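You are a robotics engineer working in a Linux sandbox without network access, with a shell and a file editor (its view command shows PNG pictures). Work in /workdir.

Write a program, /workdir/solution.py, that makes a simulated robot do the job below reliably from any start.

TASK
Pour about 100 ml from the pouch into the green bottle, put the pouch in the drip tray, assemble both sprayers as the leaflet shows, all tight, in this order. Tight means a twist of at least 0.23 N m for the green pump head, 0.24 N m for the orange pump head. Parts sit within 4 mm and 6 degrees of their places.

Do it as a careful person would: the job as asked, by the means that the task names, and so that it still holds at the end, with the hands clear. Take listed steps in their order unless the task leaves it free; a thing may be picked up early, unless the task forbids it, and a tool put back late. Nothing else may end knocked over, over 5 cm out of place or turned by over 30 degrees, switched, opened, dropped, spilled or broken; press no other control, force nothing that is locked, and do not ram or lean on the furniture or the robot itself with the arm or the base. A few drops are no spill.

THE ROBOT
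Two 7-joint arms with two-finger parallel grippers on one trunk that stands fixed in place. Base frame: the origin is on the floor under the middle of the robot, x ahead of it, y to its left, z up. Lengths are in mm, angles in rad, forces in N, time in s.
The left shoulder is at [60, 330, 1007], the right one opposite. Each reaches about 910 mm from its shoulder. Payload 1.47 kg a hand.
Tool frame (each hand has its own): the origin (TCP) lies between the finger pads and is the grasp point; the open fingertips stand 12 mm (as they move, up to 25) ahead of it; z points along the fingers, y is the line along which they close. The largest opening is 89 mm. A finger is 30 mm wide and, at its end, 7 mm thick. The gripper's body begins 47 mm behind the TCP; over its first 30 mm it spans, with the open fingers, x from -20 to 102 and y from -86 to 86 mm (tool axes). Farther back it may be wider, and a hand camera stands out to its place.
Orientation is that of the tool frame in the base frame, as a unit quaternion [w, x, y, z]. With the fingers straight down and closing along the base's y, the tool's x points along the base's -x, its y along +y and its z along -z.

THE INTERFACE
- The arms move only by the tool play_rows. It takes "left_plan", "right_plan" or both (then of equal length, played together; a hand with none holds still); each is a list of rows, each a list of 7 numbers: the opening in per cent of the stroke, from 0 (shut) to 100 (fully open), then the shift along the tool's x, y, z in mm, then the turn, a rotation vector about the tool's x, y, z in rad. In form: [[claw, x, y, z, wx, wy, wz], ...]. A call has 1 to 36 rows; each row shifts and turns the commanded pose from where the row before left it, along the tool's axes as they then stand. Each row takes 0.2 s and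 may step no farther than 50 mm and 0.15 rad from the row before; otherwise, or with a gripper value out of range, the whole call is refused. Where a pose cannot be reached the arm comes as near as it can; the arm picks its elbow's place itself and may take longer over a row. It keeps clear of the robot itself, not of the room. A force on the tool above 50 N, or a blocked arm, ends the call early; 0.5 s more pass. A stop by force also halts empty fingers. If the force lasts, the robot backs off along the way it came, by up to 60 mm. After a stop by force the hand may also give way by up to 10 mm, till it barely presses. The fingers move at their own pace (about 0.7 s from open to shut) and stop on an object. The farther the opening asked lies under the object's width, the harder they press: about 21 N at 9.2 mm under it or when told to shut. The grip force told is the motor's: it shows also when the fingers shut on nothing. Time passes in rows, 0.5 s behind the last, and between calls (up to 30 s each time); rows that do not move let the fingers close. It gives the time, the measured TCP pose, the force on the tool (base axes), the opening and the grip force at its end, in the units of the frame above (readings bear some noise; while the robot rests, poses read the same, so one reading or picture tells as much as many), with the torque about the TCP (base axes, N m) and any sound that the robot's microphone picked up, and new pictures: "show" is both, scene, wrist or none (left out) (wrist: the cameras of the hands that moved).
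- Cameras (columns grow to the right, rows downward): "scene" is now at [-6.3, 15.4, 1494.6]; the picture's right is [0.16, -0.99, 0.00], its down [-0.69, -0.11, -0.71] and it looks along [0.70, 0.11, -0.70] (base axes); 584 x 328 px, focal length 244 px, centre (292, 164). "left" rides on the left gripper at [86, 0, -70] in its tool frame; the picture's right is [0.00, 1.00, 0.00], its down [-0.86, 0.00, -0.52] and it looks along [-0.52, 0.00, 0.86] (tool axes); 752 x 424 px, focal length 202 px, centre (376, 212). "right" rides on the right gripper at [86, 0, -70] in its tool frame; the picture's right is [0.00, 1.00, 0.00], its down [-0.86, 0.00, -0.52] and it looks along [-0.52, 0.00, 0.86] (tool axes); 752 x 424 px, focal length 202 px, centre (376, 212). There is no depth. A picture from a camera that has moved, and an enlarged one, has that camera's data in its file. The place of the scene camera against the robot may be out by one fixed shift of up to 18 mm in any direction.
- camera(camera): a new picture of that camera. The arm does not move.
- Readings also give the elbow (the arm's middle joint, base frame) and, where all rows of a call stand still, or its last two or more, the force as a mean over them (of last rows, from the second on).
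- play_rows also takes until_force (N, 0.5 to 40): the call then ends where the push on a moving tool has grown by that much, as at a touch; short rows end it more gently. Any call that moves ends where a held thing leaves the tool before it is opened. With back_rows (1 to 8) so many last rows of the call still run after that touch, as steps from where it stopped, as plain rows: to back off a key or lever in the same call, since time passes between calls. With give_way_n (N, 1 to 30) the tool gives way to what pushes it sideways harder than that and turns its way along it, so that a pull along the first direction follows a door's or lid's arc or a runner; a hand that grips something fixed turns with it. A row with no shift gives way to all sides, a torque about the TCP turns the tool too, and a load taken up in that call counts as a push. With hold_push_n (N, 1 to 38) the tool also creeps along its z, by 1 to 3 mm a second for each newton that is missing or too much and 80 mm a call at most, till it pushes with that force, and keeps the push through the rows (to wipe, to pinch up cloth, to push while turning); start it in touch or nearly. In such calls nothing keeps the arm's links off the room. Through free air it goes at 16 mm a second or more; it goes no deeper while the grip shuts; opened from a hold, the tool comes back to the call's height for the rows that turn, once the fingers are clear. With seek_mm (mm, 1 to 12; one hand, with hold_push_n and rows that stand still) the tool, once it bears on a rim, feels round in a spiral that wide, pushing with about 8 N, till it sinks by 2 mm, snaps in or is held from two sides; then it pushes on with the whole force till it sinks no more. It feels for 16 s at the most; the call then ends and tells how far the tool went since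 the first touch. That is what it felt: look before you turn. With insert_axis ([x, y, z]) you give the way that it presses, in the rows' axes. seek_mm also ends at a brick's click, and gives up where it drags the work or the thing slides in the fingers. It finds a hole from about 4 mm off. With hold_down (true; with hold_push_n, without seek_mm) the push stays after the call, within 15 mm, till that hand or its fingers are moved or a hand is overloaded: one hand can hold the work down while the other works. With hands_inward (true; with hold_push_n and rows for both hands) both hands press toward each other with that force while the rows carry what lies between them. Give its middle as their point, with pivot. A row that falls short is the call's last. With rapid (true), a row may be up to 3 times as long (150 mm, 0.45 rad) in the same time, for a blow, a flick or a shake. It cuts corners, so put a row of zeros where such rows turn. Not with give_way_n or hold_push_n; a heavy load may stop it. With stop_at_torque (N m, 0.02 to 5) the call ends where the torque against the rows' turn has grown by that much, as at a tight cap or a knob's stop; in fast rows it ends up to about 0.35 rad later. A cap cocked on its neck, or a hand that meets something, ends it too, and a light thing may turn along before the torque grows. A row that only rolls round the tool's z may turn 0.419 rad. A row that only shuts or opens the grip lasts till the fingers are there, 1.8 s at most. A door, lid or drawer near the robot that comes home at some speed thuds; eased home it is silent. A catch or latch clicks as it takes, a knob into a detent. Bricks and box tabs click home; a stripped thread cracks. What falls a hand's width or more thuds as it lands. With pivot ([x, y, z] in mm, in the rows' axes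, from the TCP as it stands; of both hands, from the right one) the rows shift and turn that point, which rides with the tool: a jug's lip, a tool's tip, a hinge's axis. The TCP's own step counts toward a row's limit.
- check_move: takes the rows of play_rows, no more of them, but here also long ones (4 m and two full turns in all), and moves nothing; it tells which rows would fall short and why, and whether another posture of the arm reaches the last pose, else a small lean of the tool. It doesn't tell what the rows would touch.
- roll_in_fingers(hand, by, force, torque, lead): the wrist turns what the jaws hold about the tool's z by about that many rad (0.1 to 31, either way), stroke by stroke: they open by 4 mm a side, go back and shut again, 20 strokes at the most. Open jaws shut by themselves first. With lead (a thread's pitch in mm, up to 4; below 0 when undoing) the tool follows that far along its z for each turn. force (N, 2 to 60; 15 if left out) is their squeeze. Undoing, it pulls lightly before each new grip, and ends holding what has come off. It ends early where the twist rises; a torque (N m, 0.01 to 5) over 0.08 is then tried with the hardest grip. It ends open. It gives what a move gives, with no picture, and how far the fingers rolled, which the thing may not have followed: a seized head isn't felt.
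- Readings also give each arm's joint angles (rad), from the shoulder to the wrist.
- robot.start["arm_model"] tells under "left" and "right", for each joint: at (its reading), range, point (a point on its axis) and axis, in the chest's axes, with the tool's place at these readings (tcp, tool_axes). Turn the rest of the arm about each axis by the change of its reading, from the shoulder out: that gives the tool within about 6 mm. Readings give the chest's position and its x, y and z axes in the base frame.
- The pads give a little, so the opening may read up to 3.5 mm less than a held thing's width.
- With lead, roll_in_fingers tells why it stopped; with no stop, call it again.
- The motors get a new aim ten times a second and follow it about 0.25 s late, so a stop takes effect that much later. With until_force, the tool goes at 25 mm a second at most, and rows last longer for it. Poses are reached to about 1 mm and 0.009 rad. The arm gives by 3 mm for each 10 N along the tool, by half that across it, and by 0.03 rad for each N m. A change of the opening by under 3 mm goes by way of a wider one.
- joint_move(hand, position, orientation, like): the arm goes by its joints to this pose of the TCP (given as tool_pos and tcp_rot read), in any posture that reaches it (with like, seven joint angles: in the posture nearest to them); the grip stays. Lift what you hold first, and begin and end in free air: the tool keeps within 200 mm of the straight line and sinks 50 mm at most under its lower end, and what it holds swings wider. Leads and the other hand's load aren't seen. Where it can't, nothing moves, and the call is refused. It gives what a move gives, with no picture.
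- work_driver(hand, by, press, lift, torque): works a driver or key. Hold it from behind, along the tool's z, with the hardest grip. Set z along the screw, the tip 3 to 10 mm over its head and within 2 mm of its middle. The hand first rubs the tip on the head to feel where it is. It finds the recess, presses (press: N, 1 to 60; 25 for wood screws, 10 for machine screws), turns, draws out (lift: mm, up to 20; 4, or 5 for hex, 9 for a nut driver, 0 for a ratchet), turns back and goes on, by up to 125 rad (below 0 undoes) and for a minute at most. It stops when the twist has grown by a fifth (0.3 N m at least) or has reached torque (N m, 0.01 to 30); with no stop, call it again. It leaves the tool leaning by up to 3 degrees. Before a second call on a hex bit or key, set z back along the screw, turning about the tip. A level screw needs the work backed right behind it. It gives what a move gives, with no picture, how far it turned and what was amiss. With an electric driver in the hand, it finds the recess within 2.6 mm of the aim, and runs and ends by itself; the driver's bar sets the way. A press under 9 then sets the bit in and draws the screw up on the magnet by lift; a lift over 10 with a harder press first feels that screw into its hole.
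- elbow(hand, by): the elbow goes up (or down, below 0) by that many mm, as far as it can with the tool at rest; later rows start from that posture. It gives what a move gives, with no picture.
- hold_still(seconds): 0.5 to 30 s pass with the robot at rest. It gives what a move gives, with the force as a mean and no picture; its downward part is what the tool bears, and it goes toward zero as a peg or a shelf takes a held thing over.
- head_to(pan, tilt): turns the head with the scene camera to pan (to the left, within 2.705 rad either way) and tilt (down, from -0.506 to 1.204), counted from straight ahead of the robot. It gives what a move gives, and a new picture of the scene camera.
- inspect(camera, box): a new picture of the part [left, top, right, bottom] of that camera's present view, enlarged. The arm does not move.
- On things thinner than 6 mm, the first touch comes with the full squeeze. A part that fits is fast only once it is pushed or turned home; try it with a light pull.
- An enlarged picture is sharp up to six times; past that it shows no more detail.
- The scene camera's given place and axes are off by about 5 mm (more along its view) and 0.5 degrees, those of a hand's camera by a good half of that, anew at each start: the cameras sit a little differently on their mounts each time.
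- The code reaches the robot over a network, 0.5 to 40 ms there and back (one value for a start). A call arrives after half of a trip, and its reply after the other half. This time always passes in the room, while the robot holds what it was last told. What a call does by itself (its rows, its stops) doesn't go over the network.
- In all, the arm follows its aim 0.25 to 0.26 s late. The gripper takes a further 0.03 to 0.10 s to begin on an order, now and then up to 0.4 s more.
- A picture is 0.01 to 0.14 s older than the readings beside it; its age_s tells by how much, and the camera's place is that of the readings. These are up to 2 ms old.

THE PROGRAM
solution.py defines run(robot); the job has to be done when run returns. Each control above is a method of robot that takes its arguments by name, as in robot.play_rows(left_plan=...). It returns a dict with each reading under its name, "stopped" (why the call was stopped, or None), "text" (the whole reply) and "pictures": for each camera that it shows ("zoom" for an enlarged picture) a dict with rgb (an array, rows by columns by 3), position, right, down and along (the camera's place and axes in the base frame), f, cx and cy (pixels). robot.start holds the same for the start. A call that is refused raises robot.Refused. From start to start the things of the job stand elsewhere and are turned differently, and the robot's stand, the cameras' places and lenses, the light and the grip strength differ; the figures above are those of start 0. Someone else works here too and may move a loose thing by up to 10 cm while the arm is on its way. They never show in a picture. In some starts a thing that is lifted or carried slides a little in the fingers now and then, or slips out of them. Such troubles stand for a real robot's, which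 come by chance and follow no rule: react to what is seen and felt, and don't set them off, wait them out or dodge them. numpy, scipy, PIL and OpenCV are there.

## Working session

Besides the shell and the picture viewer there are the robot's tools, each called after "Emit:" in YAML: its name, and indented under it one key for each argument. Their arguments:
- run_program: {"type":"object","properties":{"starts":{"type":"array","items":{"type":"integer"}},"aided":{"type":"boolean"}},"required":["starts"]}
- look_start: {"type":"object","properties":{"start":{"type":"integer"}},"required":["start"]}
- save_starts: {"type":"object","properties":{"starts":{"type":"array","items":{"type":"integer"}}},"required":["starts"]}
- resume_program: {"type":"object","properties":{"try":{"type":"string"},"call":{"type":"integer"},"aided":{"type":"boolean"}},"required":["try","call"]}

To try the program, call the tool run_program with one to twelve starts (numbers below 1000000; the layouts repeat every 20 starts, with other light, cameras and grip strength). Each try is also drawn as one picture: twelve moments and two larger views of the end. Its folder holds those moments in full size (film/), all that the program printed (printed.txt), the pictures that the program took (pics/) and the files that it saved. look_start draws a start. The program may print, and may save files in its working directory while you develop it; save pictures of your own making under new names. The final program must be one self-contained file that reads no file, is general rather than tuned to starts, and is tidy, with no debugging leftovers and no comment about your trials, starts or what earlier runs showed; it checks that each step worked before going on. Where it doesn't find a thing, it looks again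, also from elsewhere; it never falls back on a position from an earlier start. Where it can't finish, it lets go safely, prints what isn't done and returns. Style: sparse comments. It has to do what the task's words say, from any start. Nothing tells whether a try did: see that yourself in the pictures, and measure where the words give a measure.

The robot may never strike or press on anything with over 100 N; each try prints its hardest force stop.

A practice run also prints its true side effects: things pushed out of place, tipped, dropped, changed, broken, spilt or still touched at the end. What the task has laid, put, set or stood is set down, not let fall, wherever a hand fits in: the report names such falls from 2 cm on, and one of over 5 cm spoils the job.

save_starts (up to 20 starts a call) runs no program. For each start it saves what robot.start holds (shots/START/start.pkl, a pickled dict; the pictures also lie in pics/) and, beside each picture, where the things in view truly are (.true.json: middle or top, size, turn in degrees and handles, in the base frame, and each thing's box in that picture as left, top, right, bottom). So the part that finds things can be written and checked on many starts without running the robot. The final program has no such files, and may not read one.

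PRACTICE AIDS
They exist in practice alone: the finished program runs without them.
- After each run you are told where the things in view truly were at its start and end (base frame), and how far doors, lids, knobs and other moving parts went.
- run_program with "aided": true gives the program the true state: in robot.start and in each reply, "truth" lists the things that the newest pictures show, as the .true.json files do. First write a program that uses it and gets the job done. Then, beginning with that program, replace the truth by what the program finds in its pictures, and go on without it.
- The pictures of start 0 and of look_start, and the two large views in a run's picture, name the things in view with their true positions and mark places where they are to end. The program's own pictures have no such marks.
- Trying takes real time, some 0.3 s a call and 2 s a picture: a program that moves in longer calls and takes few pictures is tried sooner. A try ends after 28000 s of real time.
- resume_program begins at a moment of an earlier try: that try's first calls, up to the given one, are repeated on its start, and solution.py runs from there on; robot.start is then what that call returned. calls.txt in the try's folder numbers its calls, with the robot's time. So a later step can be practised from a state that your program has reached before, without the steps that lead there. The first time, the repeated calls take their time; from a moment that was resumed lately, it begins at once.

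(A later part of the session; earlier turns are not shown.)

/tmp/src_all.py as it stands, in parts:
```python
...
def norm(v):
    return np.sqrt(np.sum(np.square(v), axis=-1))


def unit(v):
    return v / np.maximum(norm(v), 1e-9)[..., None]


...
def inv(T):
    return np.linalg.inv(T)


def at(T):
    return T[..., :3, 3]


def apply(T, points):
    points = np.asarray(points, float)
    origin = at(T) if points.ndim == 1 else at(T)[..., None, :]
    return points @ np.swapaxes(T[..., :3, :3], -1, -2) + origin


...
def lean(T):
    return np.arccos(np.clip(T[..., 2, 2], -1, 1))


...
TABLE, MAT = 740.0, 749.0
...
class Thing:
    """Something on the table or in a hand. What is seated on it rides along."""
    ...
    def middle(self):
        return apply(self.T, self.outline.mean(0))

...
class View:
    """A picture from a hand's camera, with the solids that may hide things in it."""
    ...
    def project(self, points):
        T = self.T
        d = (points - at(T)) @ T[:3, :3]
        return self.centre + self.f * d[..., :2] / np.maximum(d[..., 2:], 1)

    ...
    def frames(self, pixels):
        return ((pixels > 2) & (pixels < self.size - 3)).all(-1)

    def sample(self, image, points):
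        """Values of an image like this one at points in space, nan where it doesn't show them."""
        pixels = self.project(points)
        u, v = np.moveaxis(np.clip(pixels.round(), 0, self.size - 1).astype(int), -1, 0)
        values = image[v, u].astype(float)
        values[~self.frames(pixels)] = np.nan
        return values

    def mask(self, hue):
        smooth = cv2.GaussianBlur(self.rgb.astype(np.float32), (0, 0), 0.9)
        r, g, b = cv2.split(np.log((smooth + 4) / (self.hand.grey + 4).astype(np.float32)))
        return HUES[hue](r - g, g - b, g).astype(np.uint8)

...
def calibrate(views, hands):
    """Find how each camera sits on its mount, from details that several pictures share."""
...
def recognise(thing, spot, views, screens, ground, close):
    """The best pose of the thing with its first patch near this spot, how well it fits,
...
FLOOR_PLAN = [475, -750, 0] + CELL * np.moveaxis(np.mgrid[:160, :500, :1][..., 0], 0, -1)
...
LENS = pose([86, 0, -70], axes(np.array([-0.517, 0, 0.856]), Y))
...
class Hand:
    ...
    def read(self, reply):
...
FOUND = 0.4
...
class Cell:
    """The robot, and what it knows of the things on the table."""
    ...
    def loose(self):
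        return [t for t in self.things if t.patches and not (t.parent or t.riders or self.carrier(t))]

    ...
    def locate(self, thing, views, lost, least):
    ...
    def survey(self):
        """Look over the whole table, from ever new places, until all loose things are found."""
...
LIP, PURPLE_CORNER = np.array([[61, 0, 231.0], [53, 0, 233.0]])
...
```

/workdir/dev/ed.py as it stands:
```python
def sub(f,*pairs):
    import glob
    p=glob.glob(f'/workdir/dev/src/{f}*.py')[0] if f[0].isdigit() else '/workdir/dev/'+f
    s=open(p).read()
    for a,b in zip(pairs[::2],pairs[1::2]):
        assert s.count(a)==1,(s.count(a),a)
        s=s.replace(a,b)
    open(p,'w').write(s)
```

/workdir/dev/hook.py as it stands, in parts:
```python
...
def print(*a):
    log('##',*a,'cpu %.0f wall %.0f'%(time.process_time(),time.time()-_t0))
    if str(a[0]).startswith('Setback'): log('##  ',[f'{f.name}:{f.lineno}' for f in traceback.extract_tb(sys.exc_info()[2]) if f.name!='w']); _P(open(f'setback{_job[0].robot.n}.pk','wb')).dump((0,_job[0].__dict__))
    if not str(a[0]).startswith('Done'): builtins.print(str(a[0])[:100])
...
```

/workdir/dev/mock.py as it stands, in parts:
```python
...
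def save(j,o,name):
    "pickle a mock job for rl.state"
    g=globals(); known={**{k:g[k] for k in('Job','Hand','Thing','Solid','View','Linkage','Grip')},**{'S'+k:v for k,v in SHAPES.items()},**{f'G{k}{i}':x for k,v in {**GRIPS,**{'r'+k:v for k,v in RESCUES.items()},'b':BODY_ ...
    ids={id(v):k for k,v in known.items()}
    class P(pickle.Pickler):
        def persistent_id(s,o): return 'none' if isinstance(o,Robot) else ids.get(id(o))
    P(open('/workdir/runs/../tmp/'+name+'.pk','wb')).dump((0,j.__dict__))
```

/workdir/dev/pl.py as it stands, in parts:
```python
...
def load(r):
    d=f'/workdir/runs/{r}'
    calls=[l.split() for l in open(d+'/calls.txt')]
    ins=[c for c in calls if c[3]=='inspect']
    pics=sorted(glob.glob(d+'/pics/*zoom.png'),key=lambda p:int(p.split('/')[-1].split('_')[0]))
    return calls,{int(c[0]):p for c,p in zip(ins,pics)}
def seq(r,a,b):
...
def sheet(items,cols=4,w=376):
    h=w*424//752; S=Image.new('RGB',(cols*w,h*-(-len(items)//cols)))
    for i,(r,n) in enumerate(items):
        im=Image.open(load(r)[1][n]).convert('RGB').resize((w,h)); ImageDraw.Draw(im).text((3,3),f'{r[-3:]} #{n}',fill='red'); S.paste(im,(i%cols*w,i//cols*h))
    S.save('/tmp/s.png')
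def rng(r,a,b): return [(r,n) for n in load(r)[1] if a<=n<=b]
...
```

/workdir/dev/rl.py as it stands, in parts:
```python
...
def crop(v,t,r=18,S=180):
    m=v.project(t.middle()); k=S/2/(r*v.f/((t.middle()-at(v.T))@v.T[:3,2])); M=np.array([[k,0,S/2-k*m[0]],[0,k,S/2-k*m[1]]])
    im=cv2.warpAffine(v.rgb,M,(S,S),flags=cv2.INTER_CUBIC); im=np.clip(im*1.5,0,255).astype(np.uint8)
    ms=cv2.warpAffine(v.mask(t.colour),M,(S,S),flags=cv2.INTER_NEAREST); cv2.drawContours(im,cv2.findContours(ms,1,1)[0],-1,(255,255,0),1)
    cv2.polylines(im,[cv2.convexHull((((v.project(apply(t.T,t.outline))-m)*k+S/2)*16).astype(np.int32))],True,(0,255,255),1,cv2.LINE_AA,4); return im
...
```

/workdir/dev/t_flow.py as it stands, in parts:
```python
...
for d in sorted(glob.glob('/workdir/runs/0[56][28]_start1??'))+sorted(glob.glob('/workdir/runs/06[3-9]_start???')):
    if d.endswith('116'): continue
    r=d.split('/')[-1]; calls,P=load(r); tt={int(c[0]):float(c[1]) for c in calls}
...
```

View /tmp/s.png

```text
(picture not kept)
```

```bash
cd /workdir/dev; cat src/20_models.py; cat ../py; grep -L "^==" /tmp/bg/*.txt; grep -h "Setback\|Not done\|Error" /tmp/bg/*.txt | sort | uniq -c; grep -l "Setback" /tmp/bg/*.txt
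```

```text
# ---------------------------------------------------------------- the things

TABLE, MAT = 740.0, 749.0


def beads(a, b, radius):
    """Rows of x, y, z, radius for a string of balls from a to b."""
    count = int(np.ceil(norm(np.subtract(a, b)) / radius)) + 1
    return np.linspace([*a, radius], [*b, radius], count)


def post(radius, low, high):
    return rod(low * Z, high * Z, radius)


def rings(*profile, x=0.0):
    """Points on circles round an upright axis, given as radius and height."""
    return np.vstack([radius * heading(rad(np.arange(0, 360, 15))) + [x, 0, z] for radius, z in profile])


def mirrored(*points):
    return np.vstack([points, np.multiply(points, [1, -1, 1])]).astype(float)


def prism(half_width, *profile):
    return mirrored(*[(x, half_width, z) for x, z in profile])


def attitudes(*ways):
    """Orientations from pairs of a rotation vector in degrees and a count of bearings."""
    return np.vstack([turn(np.outer(np.arange(count) * 2 * np.pi / count, Z)) @ turn(rad(tipped))
                      for tipped, count in ways])


class Shape:
    """Solids stand for a thing at rest, balls for it when carried, patches for how it looks.

    A patch is a colour ("own" is the thing's) and points that span it. The first patch
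    shows about `span` mm wide, at one of the `heights` over the table. The thing rests in one
    of its `stances`, `perch` mm over the ground. Its outline may be `rough` by so many mm,
    and a share of it is `vivid` enough to be seen.
    """

    def __init__(self, solids, balls=(), patches=(), stances=None, span=None, heights=None,
                 is_round=False, perch=0, rough=0.4, vivid=1.0):
        self.solids, self.patches = solids, patches
        self.balls = np.vstack([np.zeros((0, 4)), *balls])
        self.stances, self.span, self.heights = stances, span, heights
        self.perch, self.rough, self.vivid = perch, rough, vivid
        self.spins = attitudes((0 * X, 12 if is_round else 1))
        self.is_round = is_round

    def alike(self, A, B):
        """Whether the thing is turned about the same way at these poses."""
        return (A * B)[..., :3, [2] if self.is_round else [0, 2]].sum(-2).min(-1) > 0.8


ANY_SIDE = attitudes((0 * X, 8), (90 * X, 6), (-90 * X, 6), (180 * X, 6))
SHAPES = {
    "holder": Shape(
        [block([-120, -42, 0], [120, 42, 38])],
        [beads([-103, y, 19], [103, y, 19], 19) for y in (-25, 25)],
        [("green", rings((35, 38.3), x=-75)), ("orange", rings((35, 38.3), x=75))],
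        attitudes((0 * X, 24)), (60, 80), [45]),
    "pouch": Shape(
        [block([-52, -28, 0], [52, 28, 125]), block([-60, -20, 125], [60, 20, 190]),
         block([-63, -10, 190], [63, 10, 251])],
        [beads([x, 0, 26], [x * 1.2, 0, 170], 26) for x in (-28, 0, 28)]
        + [beads([-50, 0, z], [50, 0, z], 14) for z in (208, 237)],
        [("purple", mirrored((-54, 0, 0), (54, 0, 0), (-59, 0, 130), (59, 0, 130), (-62, 0, 251),
                             (15, 0, 251), (61, 0, 230), (0, 28, 0), (-32, 22, 0), (32, 22, 0),
                             (0, 28, 100), (-30, 22, 100), (30, 22, 100), (0, 20, 160)))],
        attitudes((0 * X, 12)), (120, 400), [130], rough=2.0, vivid=0.72),
    "bottle": Shape(
        [post(26, 0, 122), post(17, 122, 150)],
        [beads([0, 0, 26], [0, 0, 104], 26), beads([0, 0, 133], [0, 0, 133], 17)]
        + [beads([x, -13, 8], [x, 13, 8], 8) for x in (-13, 13)],
        [("own", rings((26.2, 52), (26.2, 102)))],
        attitudes((0 * X, 1), (90 * X, 5)), (42, 85), [85, 40], is_round=True, vivid=0.9),
    "tube": Shape(
        [post(3.5, 0, 140), post(16.5, 139, 144), post(6.5, 144, 156)],
        [beads([0, 0, 4], [0, 0, 130], 4)],
        [("white", rings((16.5, 141), (16.5, 143), (6.5, 156)))],
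        attitudes((0 * X, 1)), (26, 44), [175], is_round=True, perch=21),
    "fallen tube": Shape(
        [post(3.5, 0, 125), post(16.5, 125, 144), post(6.5, 144, 156)],
        [beads([0, 0, 4], [0, 0, 125], 3), beads([0, 0, 141], [0, 0, 141], 15)],
        [("white", rings((3, 0), (3, 1), (16.5, 142), (6.5, 156)))],
        attitudes((84.5 * X, 16)), (110, 175), [18], is_round=True),
    "head": Shape(
        [post(21, 0, 22), post(9, 22, 34), block([-22, -8, 32], [24, 8, 52]),
         block([24, -6, 36], [42, 6, 48])],
        [beads([x, -9, 9], [x, 9, 9], 9) for x in (-9, 9)] + [beads([-14, 0, 42], [34, 0, 42], 9)],
        [("own", rings((21, 0), (21, 20), (19.5, 22))),
         ("white", np.vstack([prism(8, (-22, 34), (-22, 52), (24, 34), (24, 52)),
                              prism(6, (34, 37), (34, 49)), prism(3, (42, 40), (42, 46)),
                              rings((8, 24))[::3]]))],
        attitudes((0 * X, 8), (111 * X, 8), (-111 * X, 8), (-90 * Y, 8)), (30, 56), [22], vivid=0.85),
    "hood": Shape(
        [block([-30.5, -11.5, 0], [30.5, 11.5, 25])],
        [beads([-20, 0, 12], [20, 0, 12], 11.5)],
        [("own", prism(11.5, (-30.2, 0), (-27.9, 9.7), (-20.8, 19.1), (-16.5, 21.1), (-10, 23.5),
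                       (8, 24.5), (17.8, 23.4), (30.1, 22), (30.1, 6.2), (19.5, 0)))],
        ANY_SIDE, (38, 76), [20]),
    "trigger": Shape(
        [block([-31.5, -9.5, 0], [-10.7, 9.5, 10]), block([-10.7, -6.5, 0], [31.5, 6.5, 14])],
        [beads([-27, y, 5], [-15, y, 5], 5) for y in (-4.5, 4.5)] + [beads([-8, 0, 6], [26, 0, 10], 6)],
        [("own", np.vstack([prism(9.5, (-31.5, 0), (-31.5, 10), (-11, 0), (-11, 10)),
                            prism(6.5, (10.5, 0), (22.5, 4), (30.6, 11.3), (28.8, 13.4))]))],
        ANY_SIDE, (38, 76), [12]),
    "nozzle": Shape(
        [post(9, 0, 17)], [beads([0, 0, 8.5], [0, 0, 8.5], 8.5)],
        [("own", rings((8.9, 0), (8.9, 14), (5.75, 17)))],
        attitudes((0 * X, 1), (180 * X, 1), (90 * X, 8)), (12, 30), [14], is_round=True),
    "tray": Shape([block([-90, -47.5, 0], [90, 47.5, 12])]),
    "stand": Shape(
        [block([-48, -32, 0], [48, 32, 159])],
        [beads([x, y, 20], [x, y, 142], 20) for x in (-30, 30) for y in (-14, 14)]
        + [beads([-42, y, 8], [42, y, 8], 8) for y in (-26, 26)]),
    "mat": Shape([block([-170, -440, 0], [170, 440, 9])]),
}


class Thing:
    """Something on the table or in a hand. What is seated on it rides along."""

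    def __init__(self, kind, colour=None):
        self.kind, self.colour, self.T = kind, colour, None
        self.parent, self.riders, self.views, self.pieces = None, [], [], [self]
        self.wet = kind == "pouch"
        self.look_like(SHAPES[kind])

    def look_like(self, shape):
        self.shape = shape
        self.patches = [(self.colour if hue == "own" else hue, points) for hue, points in shape.patches]
        self.outline = np.vstack([points for _, points in self.patches] or [rings((100, 8))])

    def __str__(self):
        return f"{self.colour} {self.kind}" if self.colour else self.kind

    def family(self):
        return [self] + [thing for rider in self.riders for thing in rider.family()]

    def move(self, T):
        for rider in self.riders:
            rider.move(T @ inv(self.T) @ rider.T)
        self.T = T

    def seat_on(self, parent):
        self.parent = parent
        parent.riders.append(self)

    def merge(self, part):
        """Take on a part of the same colour, which from now on is seen as one with it."""
        part.seat_on(self)
        self.pieces.append(part)
        self.widen(apply(inv(self.T) @ part.T, part.outline))

    def widen(self, points):
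        self.outline = np.vstack([self.patches[0][1], points])
        self.patches = [(self.colour, self.outline)]

    def resting(self, orientations, spot, ground):
        """Its poses on the ground, with the first patch over the spot."""
        poses = pose(spot) @ orientations @ pose(-self.patches[0][1].mean(0))
        poses[..., 2, 3] += ground - self.footing(poses)
        return poses

    def footing(self, poses):
        """The height of the ground that would bear it at each pose."""
        return apply(poses, np.vstack([0 * Z, self.outline]))[..., 2].min(-1) - self.shape.perch

    def middle(self):
        return apply(self.T, self.outline.mean(0))

    def solids(self):
        return [] if self.T is None else [solid.moved(self.T) for solid in self.shape.solids]


def solids_of(things):
    return [solid for thing in things for solid in thing.solids()]
#!/bin/bash
cd /workdir/dev; (echo "from rl import *"; cat) > /workdir/dev/_tmp$$.py; python3 _tmp$$.py "$@"; rm _tmp$$.py
```

```bash
cd /workdir/dev; cat > off.py <<'E'
import glob,json,pickle,types,os
from pl import load,rng,Image,ImageDraw
exec(''.join(open(f).read() for f in sorted(glob.glob('/workdir/dev/src/*.py'))))
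np.set_printoptions(precision=2,suppress=True,linewidth=200)
def mkview(p,hand):
    j=json.load(open(p[:-3]+'json')); j['rgb']=np.array(Image.open(p).convert('RGB')); return View(j,hand,[])
def setup(r):
    calls,P=load(r); H=[types.SimpleNamespace(mount=np.eye(4),grey=None) for _ in range(2)]
    ns=sorted(P)[:20]; f0=json.load(open(P[ns[0]][:-3]+'json'))['f']
    V=[mkview(P[n],H[int(abs(json.load(open(P[n][:-3]+'json'))['f']-f0)>1e-3)]) for n in ns]
    bare=FLOOR_PLAN[28:115:5,150:350:5].reshape(-1,3)+MAT*Z
    for h in H: h.grey=np.nanmedian(np.vstack([v.sample(v.rgb,bare) for v in V if v.hand is h] or [[H[0].grey]]),0)
    return P,H,V
def over(v,hue):
    im=v.rgb.copy(); cv2.drawContours(im,cv2.findContours(v.mask(hue),cv2.RETR_LIST,cv2.CHAIN_APPROX_SIMPLE)[0],-1,(0,255,255),1); return im
E
python3 - <<'E'
from off import *
S=Image.new('RGB',(1500,1060))
P,H,V=setup('063_start150'); print([h.grey for h in H]); k=0
for v in V:
    px=v.project(np.array([524,24,756.]))
    if v.frames(px) and k<6:
        x,y=px.astype(int); S.paste(Image.fromarray(over(v,'orange')).crop((x-62,y-52,x+63,y+53)).resize((250,210)),(k*250,0)); k+=1
P,H,V=setup('063_start148'); print([h.grey for h in H])
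for k,(n,h) in enumerate([(1124,1),(1127,0),(1131,0),(1135,0),(1175,0),(1178,0)]):
    S.paste(Image.fromarray(over(mkview(P[n],H[h]),'orange')).resize((500,282)),(k%3*500,210+k//3*282))
P,H,V=setup('063_start140'); print([h.grey for h in H])
for k,n in enumerate([833,836,845]):
    S.paste(Image.fromarray(over(mkview(P[n],H[0]),'green')).resize((500,282)),(k%3*500,774))
S.save('/tmp/m.png')
import pl
r='063_start141'; ns=sorted(load(r)[1]); pos={n:np.array(json.load(open(load(r)[1][n][:-3]+'json'))['position']) for n in ns[:130]}
w=[n for n in pos if abs(pos[n][2]-800)<22]; print(w)
pl.sheet(rng(r,w[0]-45,w[0]-1)[-6:]+[(r,n) for n in w[::max(1,len(w)//18)]][:19],5,300); pl.seq(r,w[0]-60,w[0]+8)
E
```

```text
[array([73., 79., 75.]), array([73., 79., 75.])]
[array([69., 76., 71.]), array([69., 76., 71.])]
[array([72., 84., 85.]), array([72., 84., 85.])]
[231, 233, 235, 238, 241, 244, 247, 250, 253, 256, 259, 262, 265, 268, 271, 274, 277, 280, 282, 284, 287, 289, 291, 293, 295, 297, 299, 301, 303, 306, 308, 310, 313, 316, 319, 322, 324, 326, 328, 330, 333, 335, 337, 339, 341, 343, 345, 349]
J1.3 h1.0 P#173(+29,t278)[692, 182, 829]
 h1.1 P#175(+29,t279)[692, 182, 829]
 R0.7 R3.5 R1.7 R1.3 J2.0 J1.4 J1.2 h1.0 P#184(+30,t292)[404, -128, 869]
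 J3.9 h1.0 P#187(+30,t297)[621, -163, 1119]
 J2.6 h1.0 P#190(+31,t300)[554, -219, 1075]
 J3.4 h25.5 R3.7 h1.0 P#195(+32,t334)[384, -143, 997]
 J3.5 h1.0 P#198(+32,t338)[581, -239, 1071]
 J1.3 J1.2 h1.0 P#202(+32,t342)[501, -290, 1022]
 R0.9 R32.5 J3.9 J1.3 J0.9 h1.0 P#209(+33,t382)[404, -132, 871]
 J3.5 h1.0 P#212(+33,t387)[553, -218, 1075]
 J1.7 h1.0 P#215(+33,t390)[562, -78, 1194]
 J3.0 h25.5 R3.7 h1.0 P#220(+34,t423)[388, -152, 1011]
 J3.4 h1.0 P#223(+34,t427)[581, -239, 1071]
 J1.3 h1.0 P#226(+34,t430)[514, -366, 1038]
 R0.9 J32.3 J2.7 h1.0 P#231(+35,t466)[516, -225, 794]
 h1.1 P#233(+35,t468)[516, -225, 793]
 h1.0 P#235(+35,t469)[516, -225, 793]
 R0.7 h1.0 P#238(+35,t470)[516, -225, 793]
 R0.8
```

View /tmp/m.png

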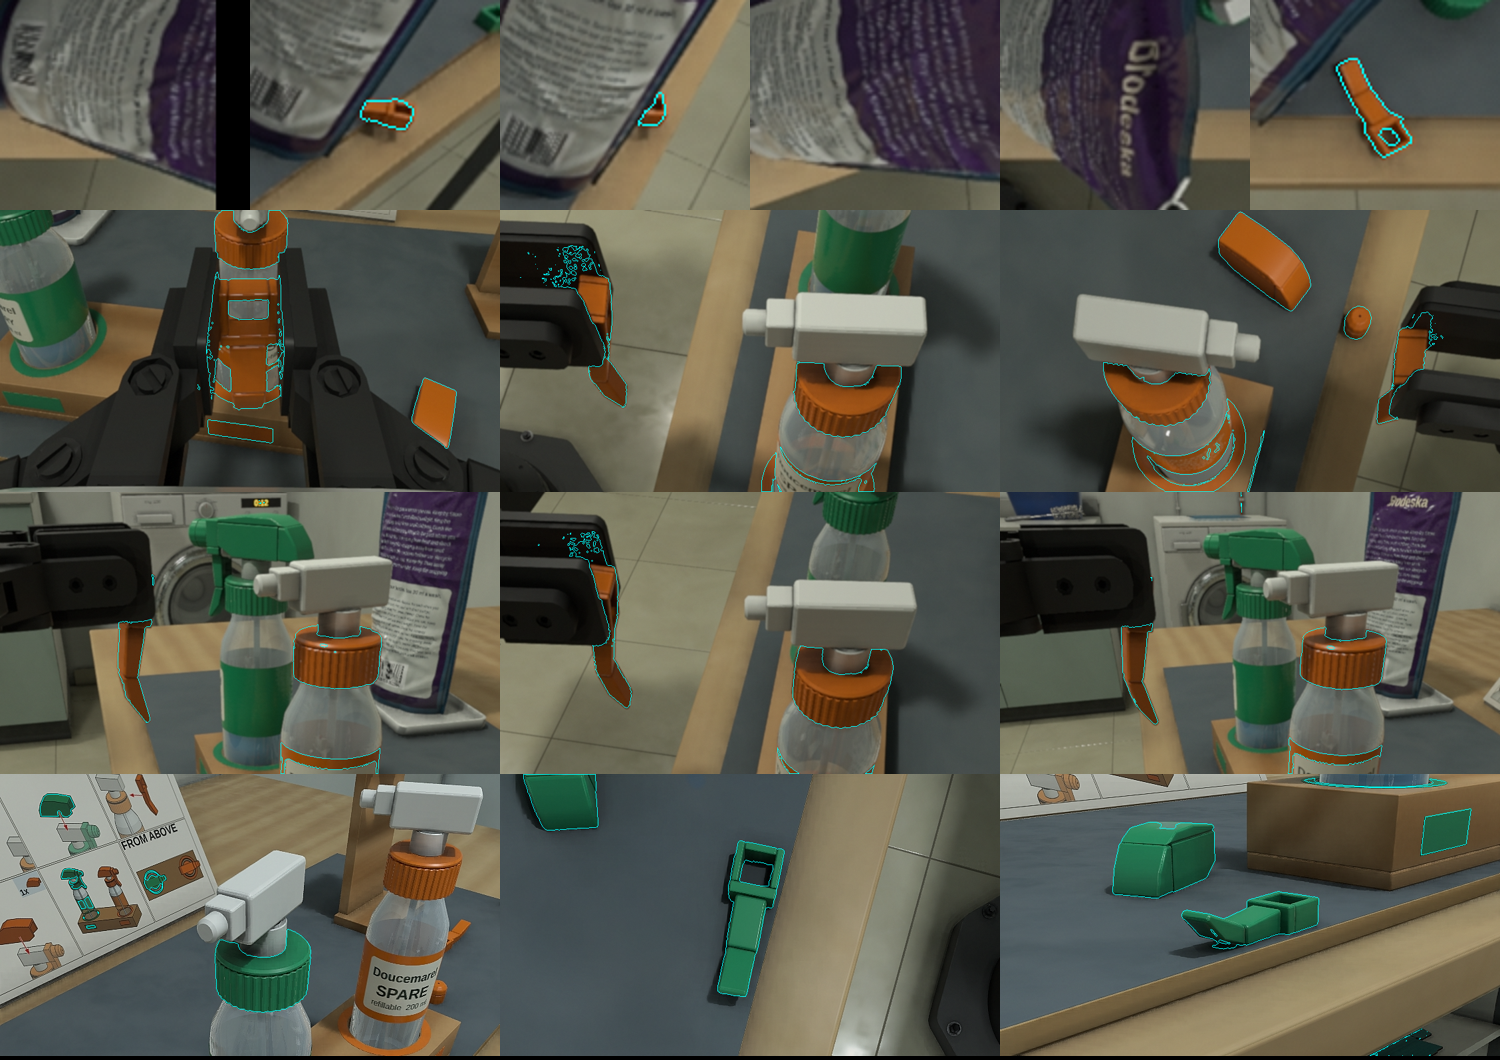

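View /tmp/s.png

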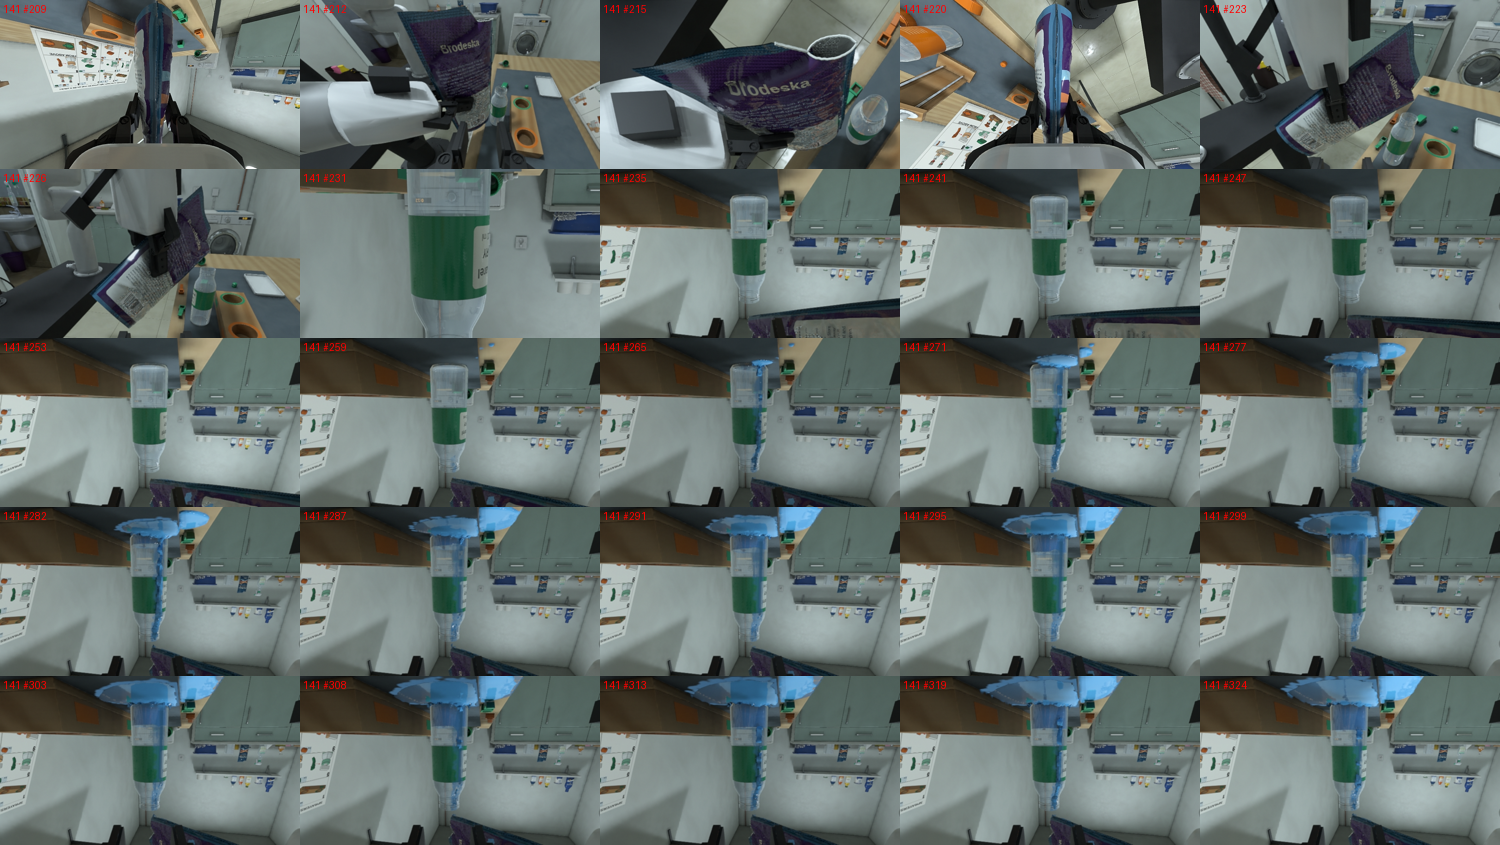

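```bash
cd /workdir/dev; export OMP_NUM_THREADS=1 OPENBLAS_NUM_THREADS=1; cat > t150.py <<'E'
from off import *
import off,time
P,H,V=setup('063_start150'); t0=time.time()
for v in V[10:]: v.hand=H[1]
c=Cell(types.SimpleNamespace(start=pickle.load(open('/workdir/shots/10/start.pkl','rb'))))
for v in V: v.hand=c.hands[H.index(v.hand) if v.hand is H[0] else 1]
for v in V[10:]: v.hand=c.hands[1]
c.park=lambda:None; it=iter([V]); c.tour=lambda scatter: next(it)
_r=off.recognise
def rec(thing,spot,*a,**k):
    out=_r(thing,spot,*a,**k)
    if thing.colour=='orange' and thing.kind in('hood','trigger') and out[1]>0.15 or norm(spot[:2]-[524,24])<30: print(' ',thing,spot.round(),round(out[1],2),round(lean(out[0]),2))
    return out
off.recognise=rec
try: c.survey()
except StopIteration: print('not all found')
print([(str(t),t.middle().round().tolist()) for t in c.things if t.T is not None and t.colour!='green'],time.time()-t0)
E
timeout 100 python3 t150.py & python3 - <<'E'
from pl import *
S=Image.new('RGB',(1500,750))
P=load('063_start141')[1]
for k,n in enumerate([233,247,253,259,265,271,282,291,303,319]):
    S.paste(Image.open(P[n]).convert('RGB').crop((300,274,480,424)).resize((300,250)),(k%5*300,k//5*250))
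P=load('062_start124')[1]
for k,n in enumerate([n for n in sorted(P) if n<284][-9::2]):
    S.paste(Image.open(P[n]).convert('RGB').crop((300,274,480,424)).resize((300,250)),(k%5*300,500))
S.save('/tmp/m.png')
E
wait
```

```text
  orange bottle [529.  17. 780.] 0.16 1.57
  orange head [507.  28. 762.] 0.03 0.0
  orange hood [523.  23. 760.] 0.5 0.0
  orange hood [ 776. -361.  760.] 0.46 0.0
  orange hood [ 945. -189.  760.] 0.29 0.61
  orange trigger [927.  26. 752.] 0.29 0.45
not all found
[('mat', [688.0, -21.0, 748.0]), ('stand', [711.0, -320.0, 757.0]), ('tray', [802.0, 249.0, 757.0]), ('pouch', [568.0, 97.0, 853.0]), ('holder', [691.0, -20.0, 787.0]), ('orange tube', [711.0, -294.0, 917.0]), ('orange bottle', [653.0, -554.0, 766.0]), ('orange head', [617.0, -375.0, 769.0]), ('orange hood', [523.0, 26.0, 764.0]), ('orange nozzle', [621.0, -269.0, 758.0])] 20.06438136100769
```

View /tmp/m.png

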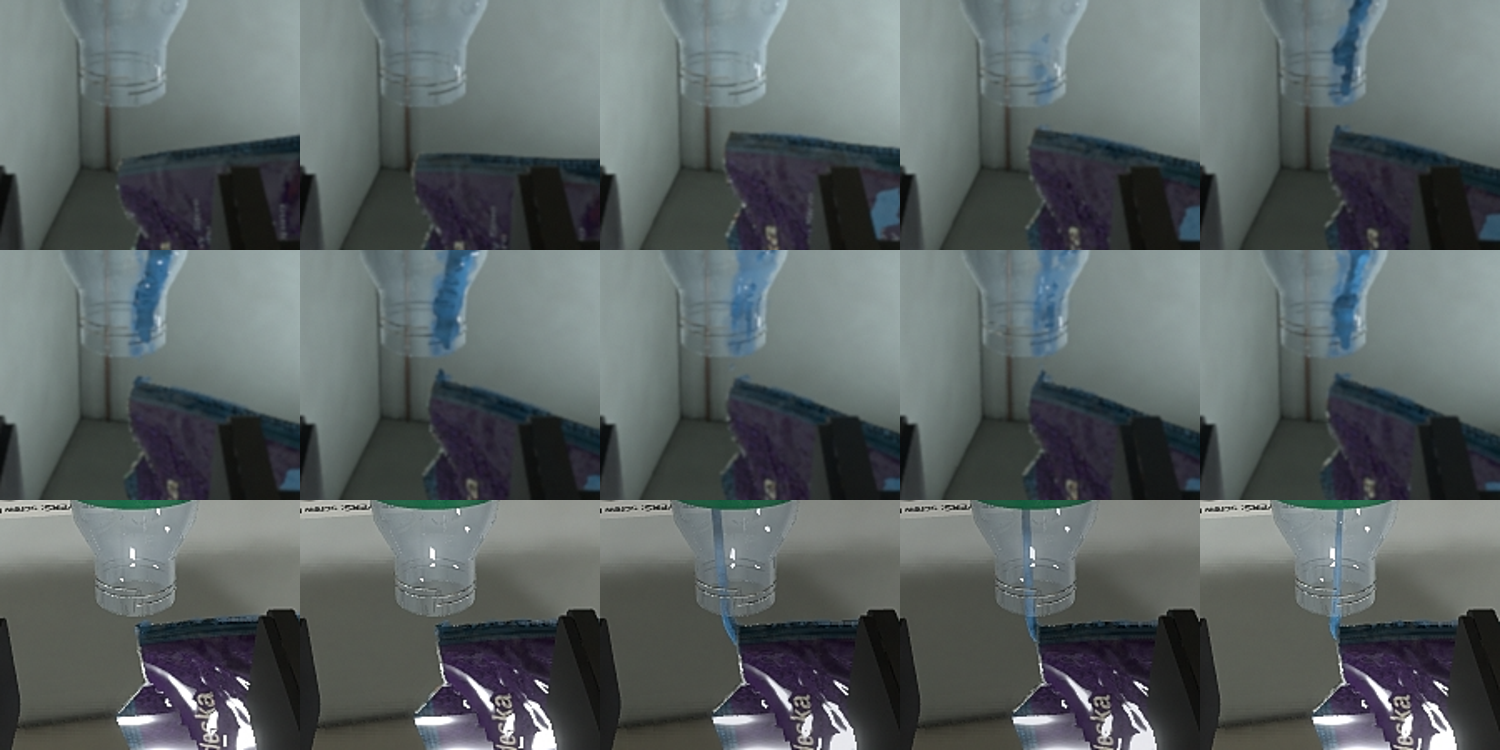

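```bash
cd /workdir/dev; export OMP_NUM_THREADS=1 OPENBLAS_NUM_THREADS=1; python3 - <<'E'
from ed import sub
sub('60','''            lost = self.loose()
''','''            lost, least = self.loose(), FOUND + 0.04 - 0.05 * attempt
''','''self.locate(thing, views, lost, FOUND + 0.04 - 0.05 * attempt)''','''self.locate(thing, views, lost, least)''',
'''            if not self.tray.riders:
''','''            for part in [thing for thing in lost if thing.kind in SMALL]:  # it may have been taken for another
                rivals = [t for t in self.loose() if t.kind in SMALL and t.colour == part.colour and t not in lost]
                lost += rivals
                for thing in [part] + rivals:
                    self.locate(thing, views, lost, least)
            if not self.tray.riders:
''','''COLOURS = ("green", "orange")
''','''COLOURS = ("green", "orange")
SMALL = ("trigger", "nozzle", "hood")
''')
sub('80','for kind in ("trigger", "nozzle", "hood"):','for kind in SMALL:',
'''    best = score.argmax()
    return (poses[best], degrees[best]) if score[best] > 0.8 else (T, 0)''','''    best, side_on = score.argmax(), abs(unit((apply(T, LIP) - at(view.T)) * (X + Y)) @ T[:3, 1]) > 0.68
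    return (poses[best], degrees[best]) if side_on and score[best] > 0.8 else (T, 0)''')
E
timeout 100 python3 t150.py > /tmp/o150.txt &
python3 - <<'E'
from off import *
P,H,V=setup('063_start140')
for v in V[10:]: v.hand=H[1]
calibrate(V,H)
W=[mkview(P[n],H[0]) for n in (836,840,845)]
t=Thing('trigger','green')
for g in (MAT,TABLE):
    T,q,lead=recognise(t,np.array([531,266,756.]),W,[],g,True); print(g,T[:3],q,lead)
for n in (850,): print(mkview(P[n],H[0]).given@inv(LENS))
E
wait; cat /tmp/o150.txt; sed -i "s/d.endswith('116')/d[-3:] in ('116','150') or '063' not in d/" t_flow.py; python3 t_flow.py
```

```text
749.0 [[ -0.07  -1.     0.   530.74]
 [  1.    -0.07  -0.   265.8 ]
 [  0.    -0.     1.   749.  ]] 0.7226095325107083 0.31571774164150834
740.0 [[ -0.08  -1.     0.02 530.66]
 [  1.    -0.08  -0.01 265.85]
 [  0.01   0.02   1.   748.72]] 0.6496351079050776 0.2436473093690762
[[  0.07  -1.     0.   532.12]
 [ -1.    -0.07  -0.   254.78]
 [  0.    -0.    -1.   822.95]
 [  0.     0.     0.     1.  ]]
  orange bottle [529.  17. 780.] 0.16 1.57
  orange head [507.  28. 762.] 0.03 0.0
  orange hood [523.  23. 760.] 0.5 0.0
  orange hood [ 776. -361.  760.] 0.46 0.0
  orange hood [ 945. -189.  760.] 0.29 0.61
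  orange trigger [927.  26. 752.] 0.29 0.45
  orange trigger [524.  25. 752.] 0.83 0.0
  orange trigger [927.  26. 752.] 0.29 0.45
  orange hood [ 776. -361.  760.] 0.46 0.0
  orange hood [ 945. -189.  760.] 0.29 0.61
[('mat', [688.0, -21.0, 748.0]), ('stand', [711.0, -320.0, 757.0]), ('tray', [802.0, 249.0, 757.0]), ('pouch', [568.0, 97.0, 853.0]), ('holder', [691.0, -20.0, 787.0]), ('orange tube', [711.0, -294.0, 917.0]), ('orange bottle', [653.0, -554.0, 766.0]), ('orange head', [617.0, -375.0, 769.0]), ('orange hood', [776.0, -364.0, 764.0]), ('orange trigger', [526.0, 25.0, 755.0]), ('orange nozzle', [621.0, -269.0, 758.0])] 24.824875593185425
140 ('100', '106') 18 42 60 73 85 95
141 ('77', '126') 21 23 30 34 41 43 48 52 57
143 ('98', '105') 38 69 85
147 ('100', '102') 21 45 63 76 88
148 ('98', '109') 37 61 79
149 ('92', '95') 29 36 44 51 57 62 66 71 74 78 81 83 86 88 91 94
151 ('100', '102') 17 26 34 40 47 55 58 62 61 66 65 65 69 78 86 94
153 ('100', '100') 38 39 39 39 39 47 55 62 69 75 81 81 81 81 81 90
154 ('100', '116') 39 49 58 70 70 70 70 70 69 69 69 69 69 69 68 94
156 ('98', '93') 22 21 21 34 33 30 40 50 53 59 58 57 57 67 78 86
157 ('100', '97') 22 47 67 82
```

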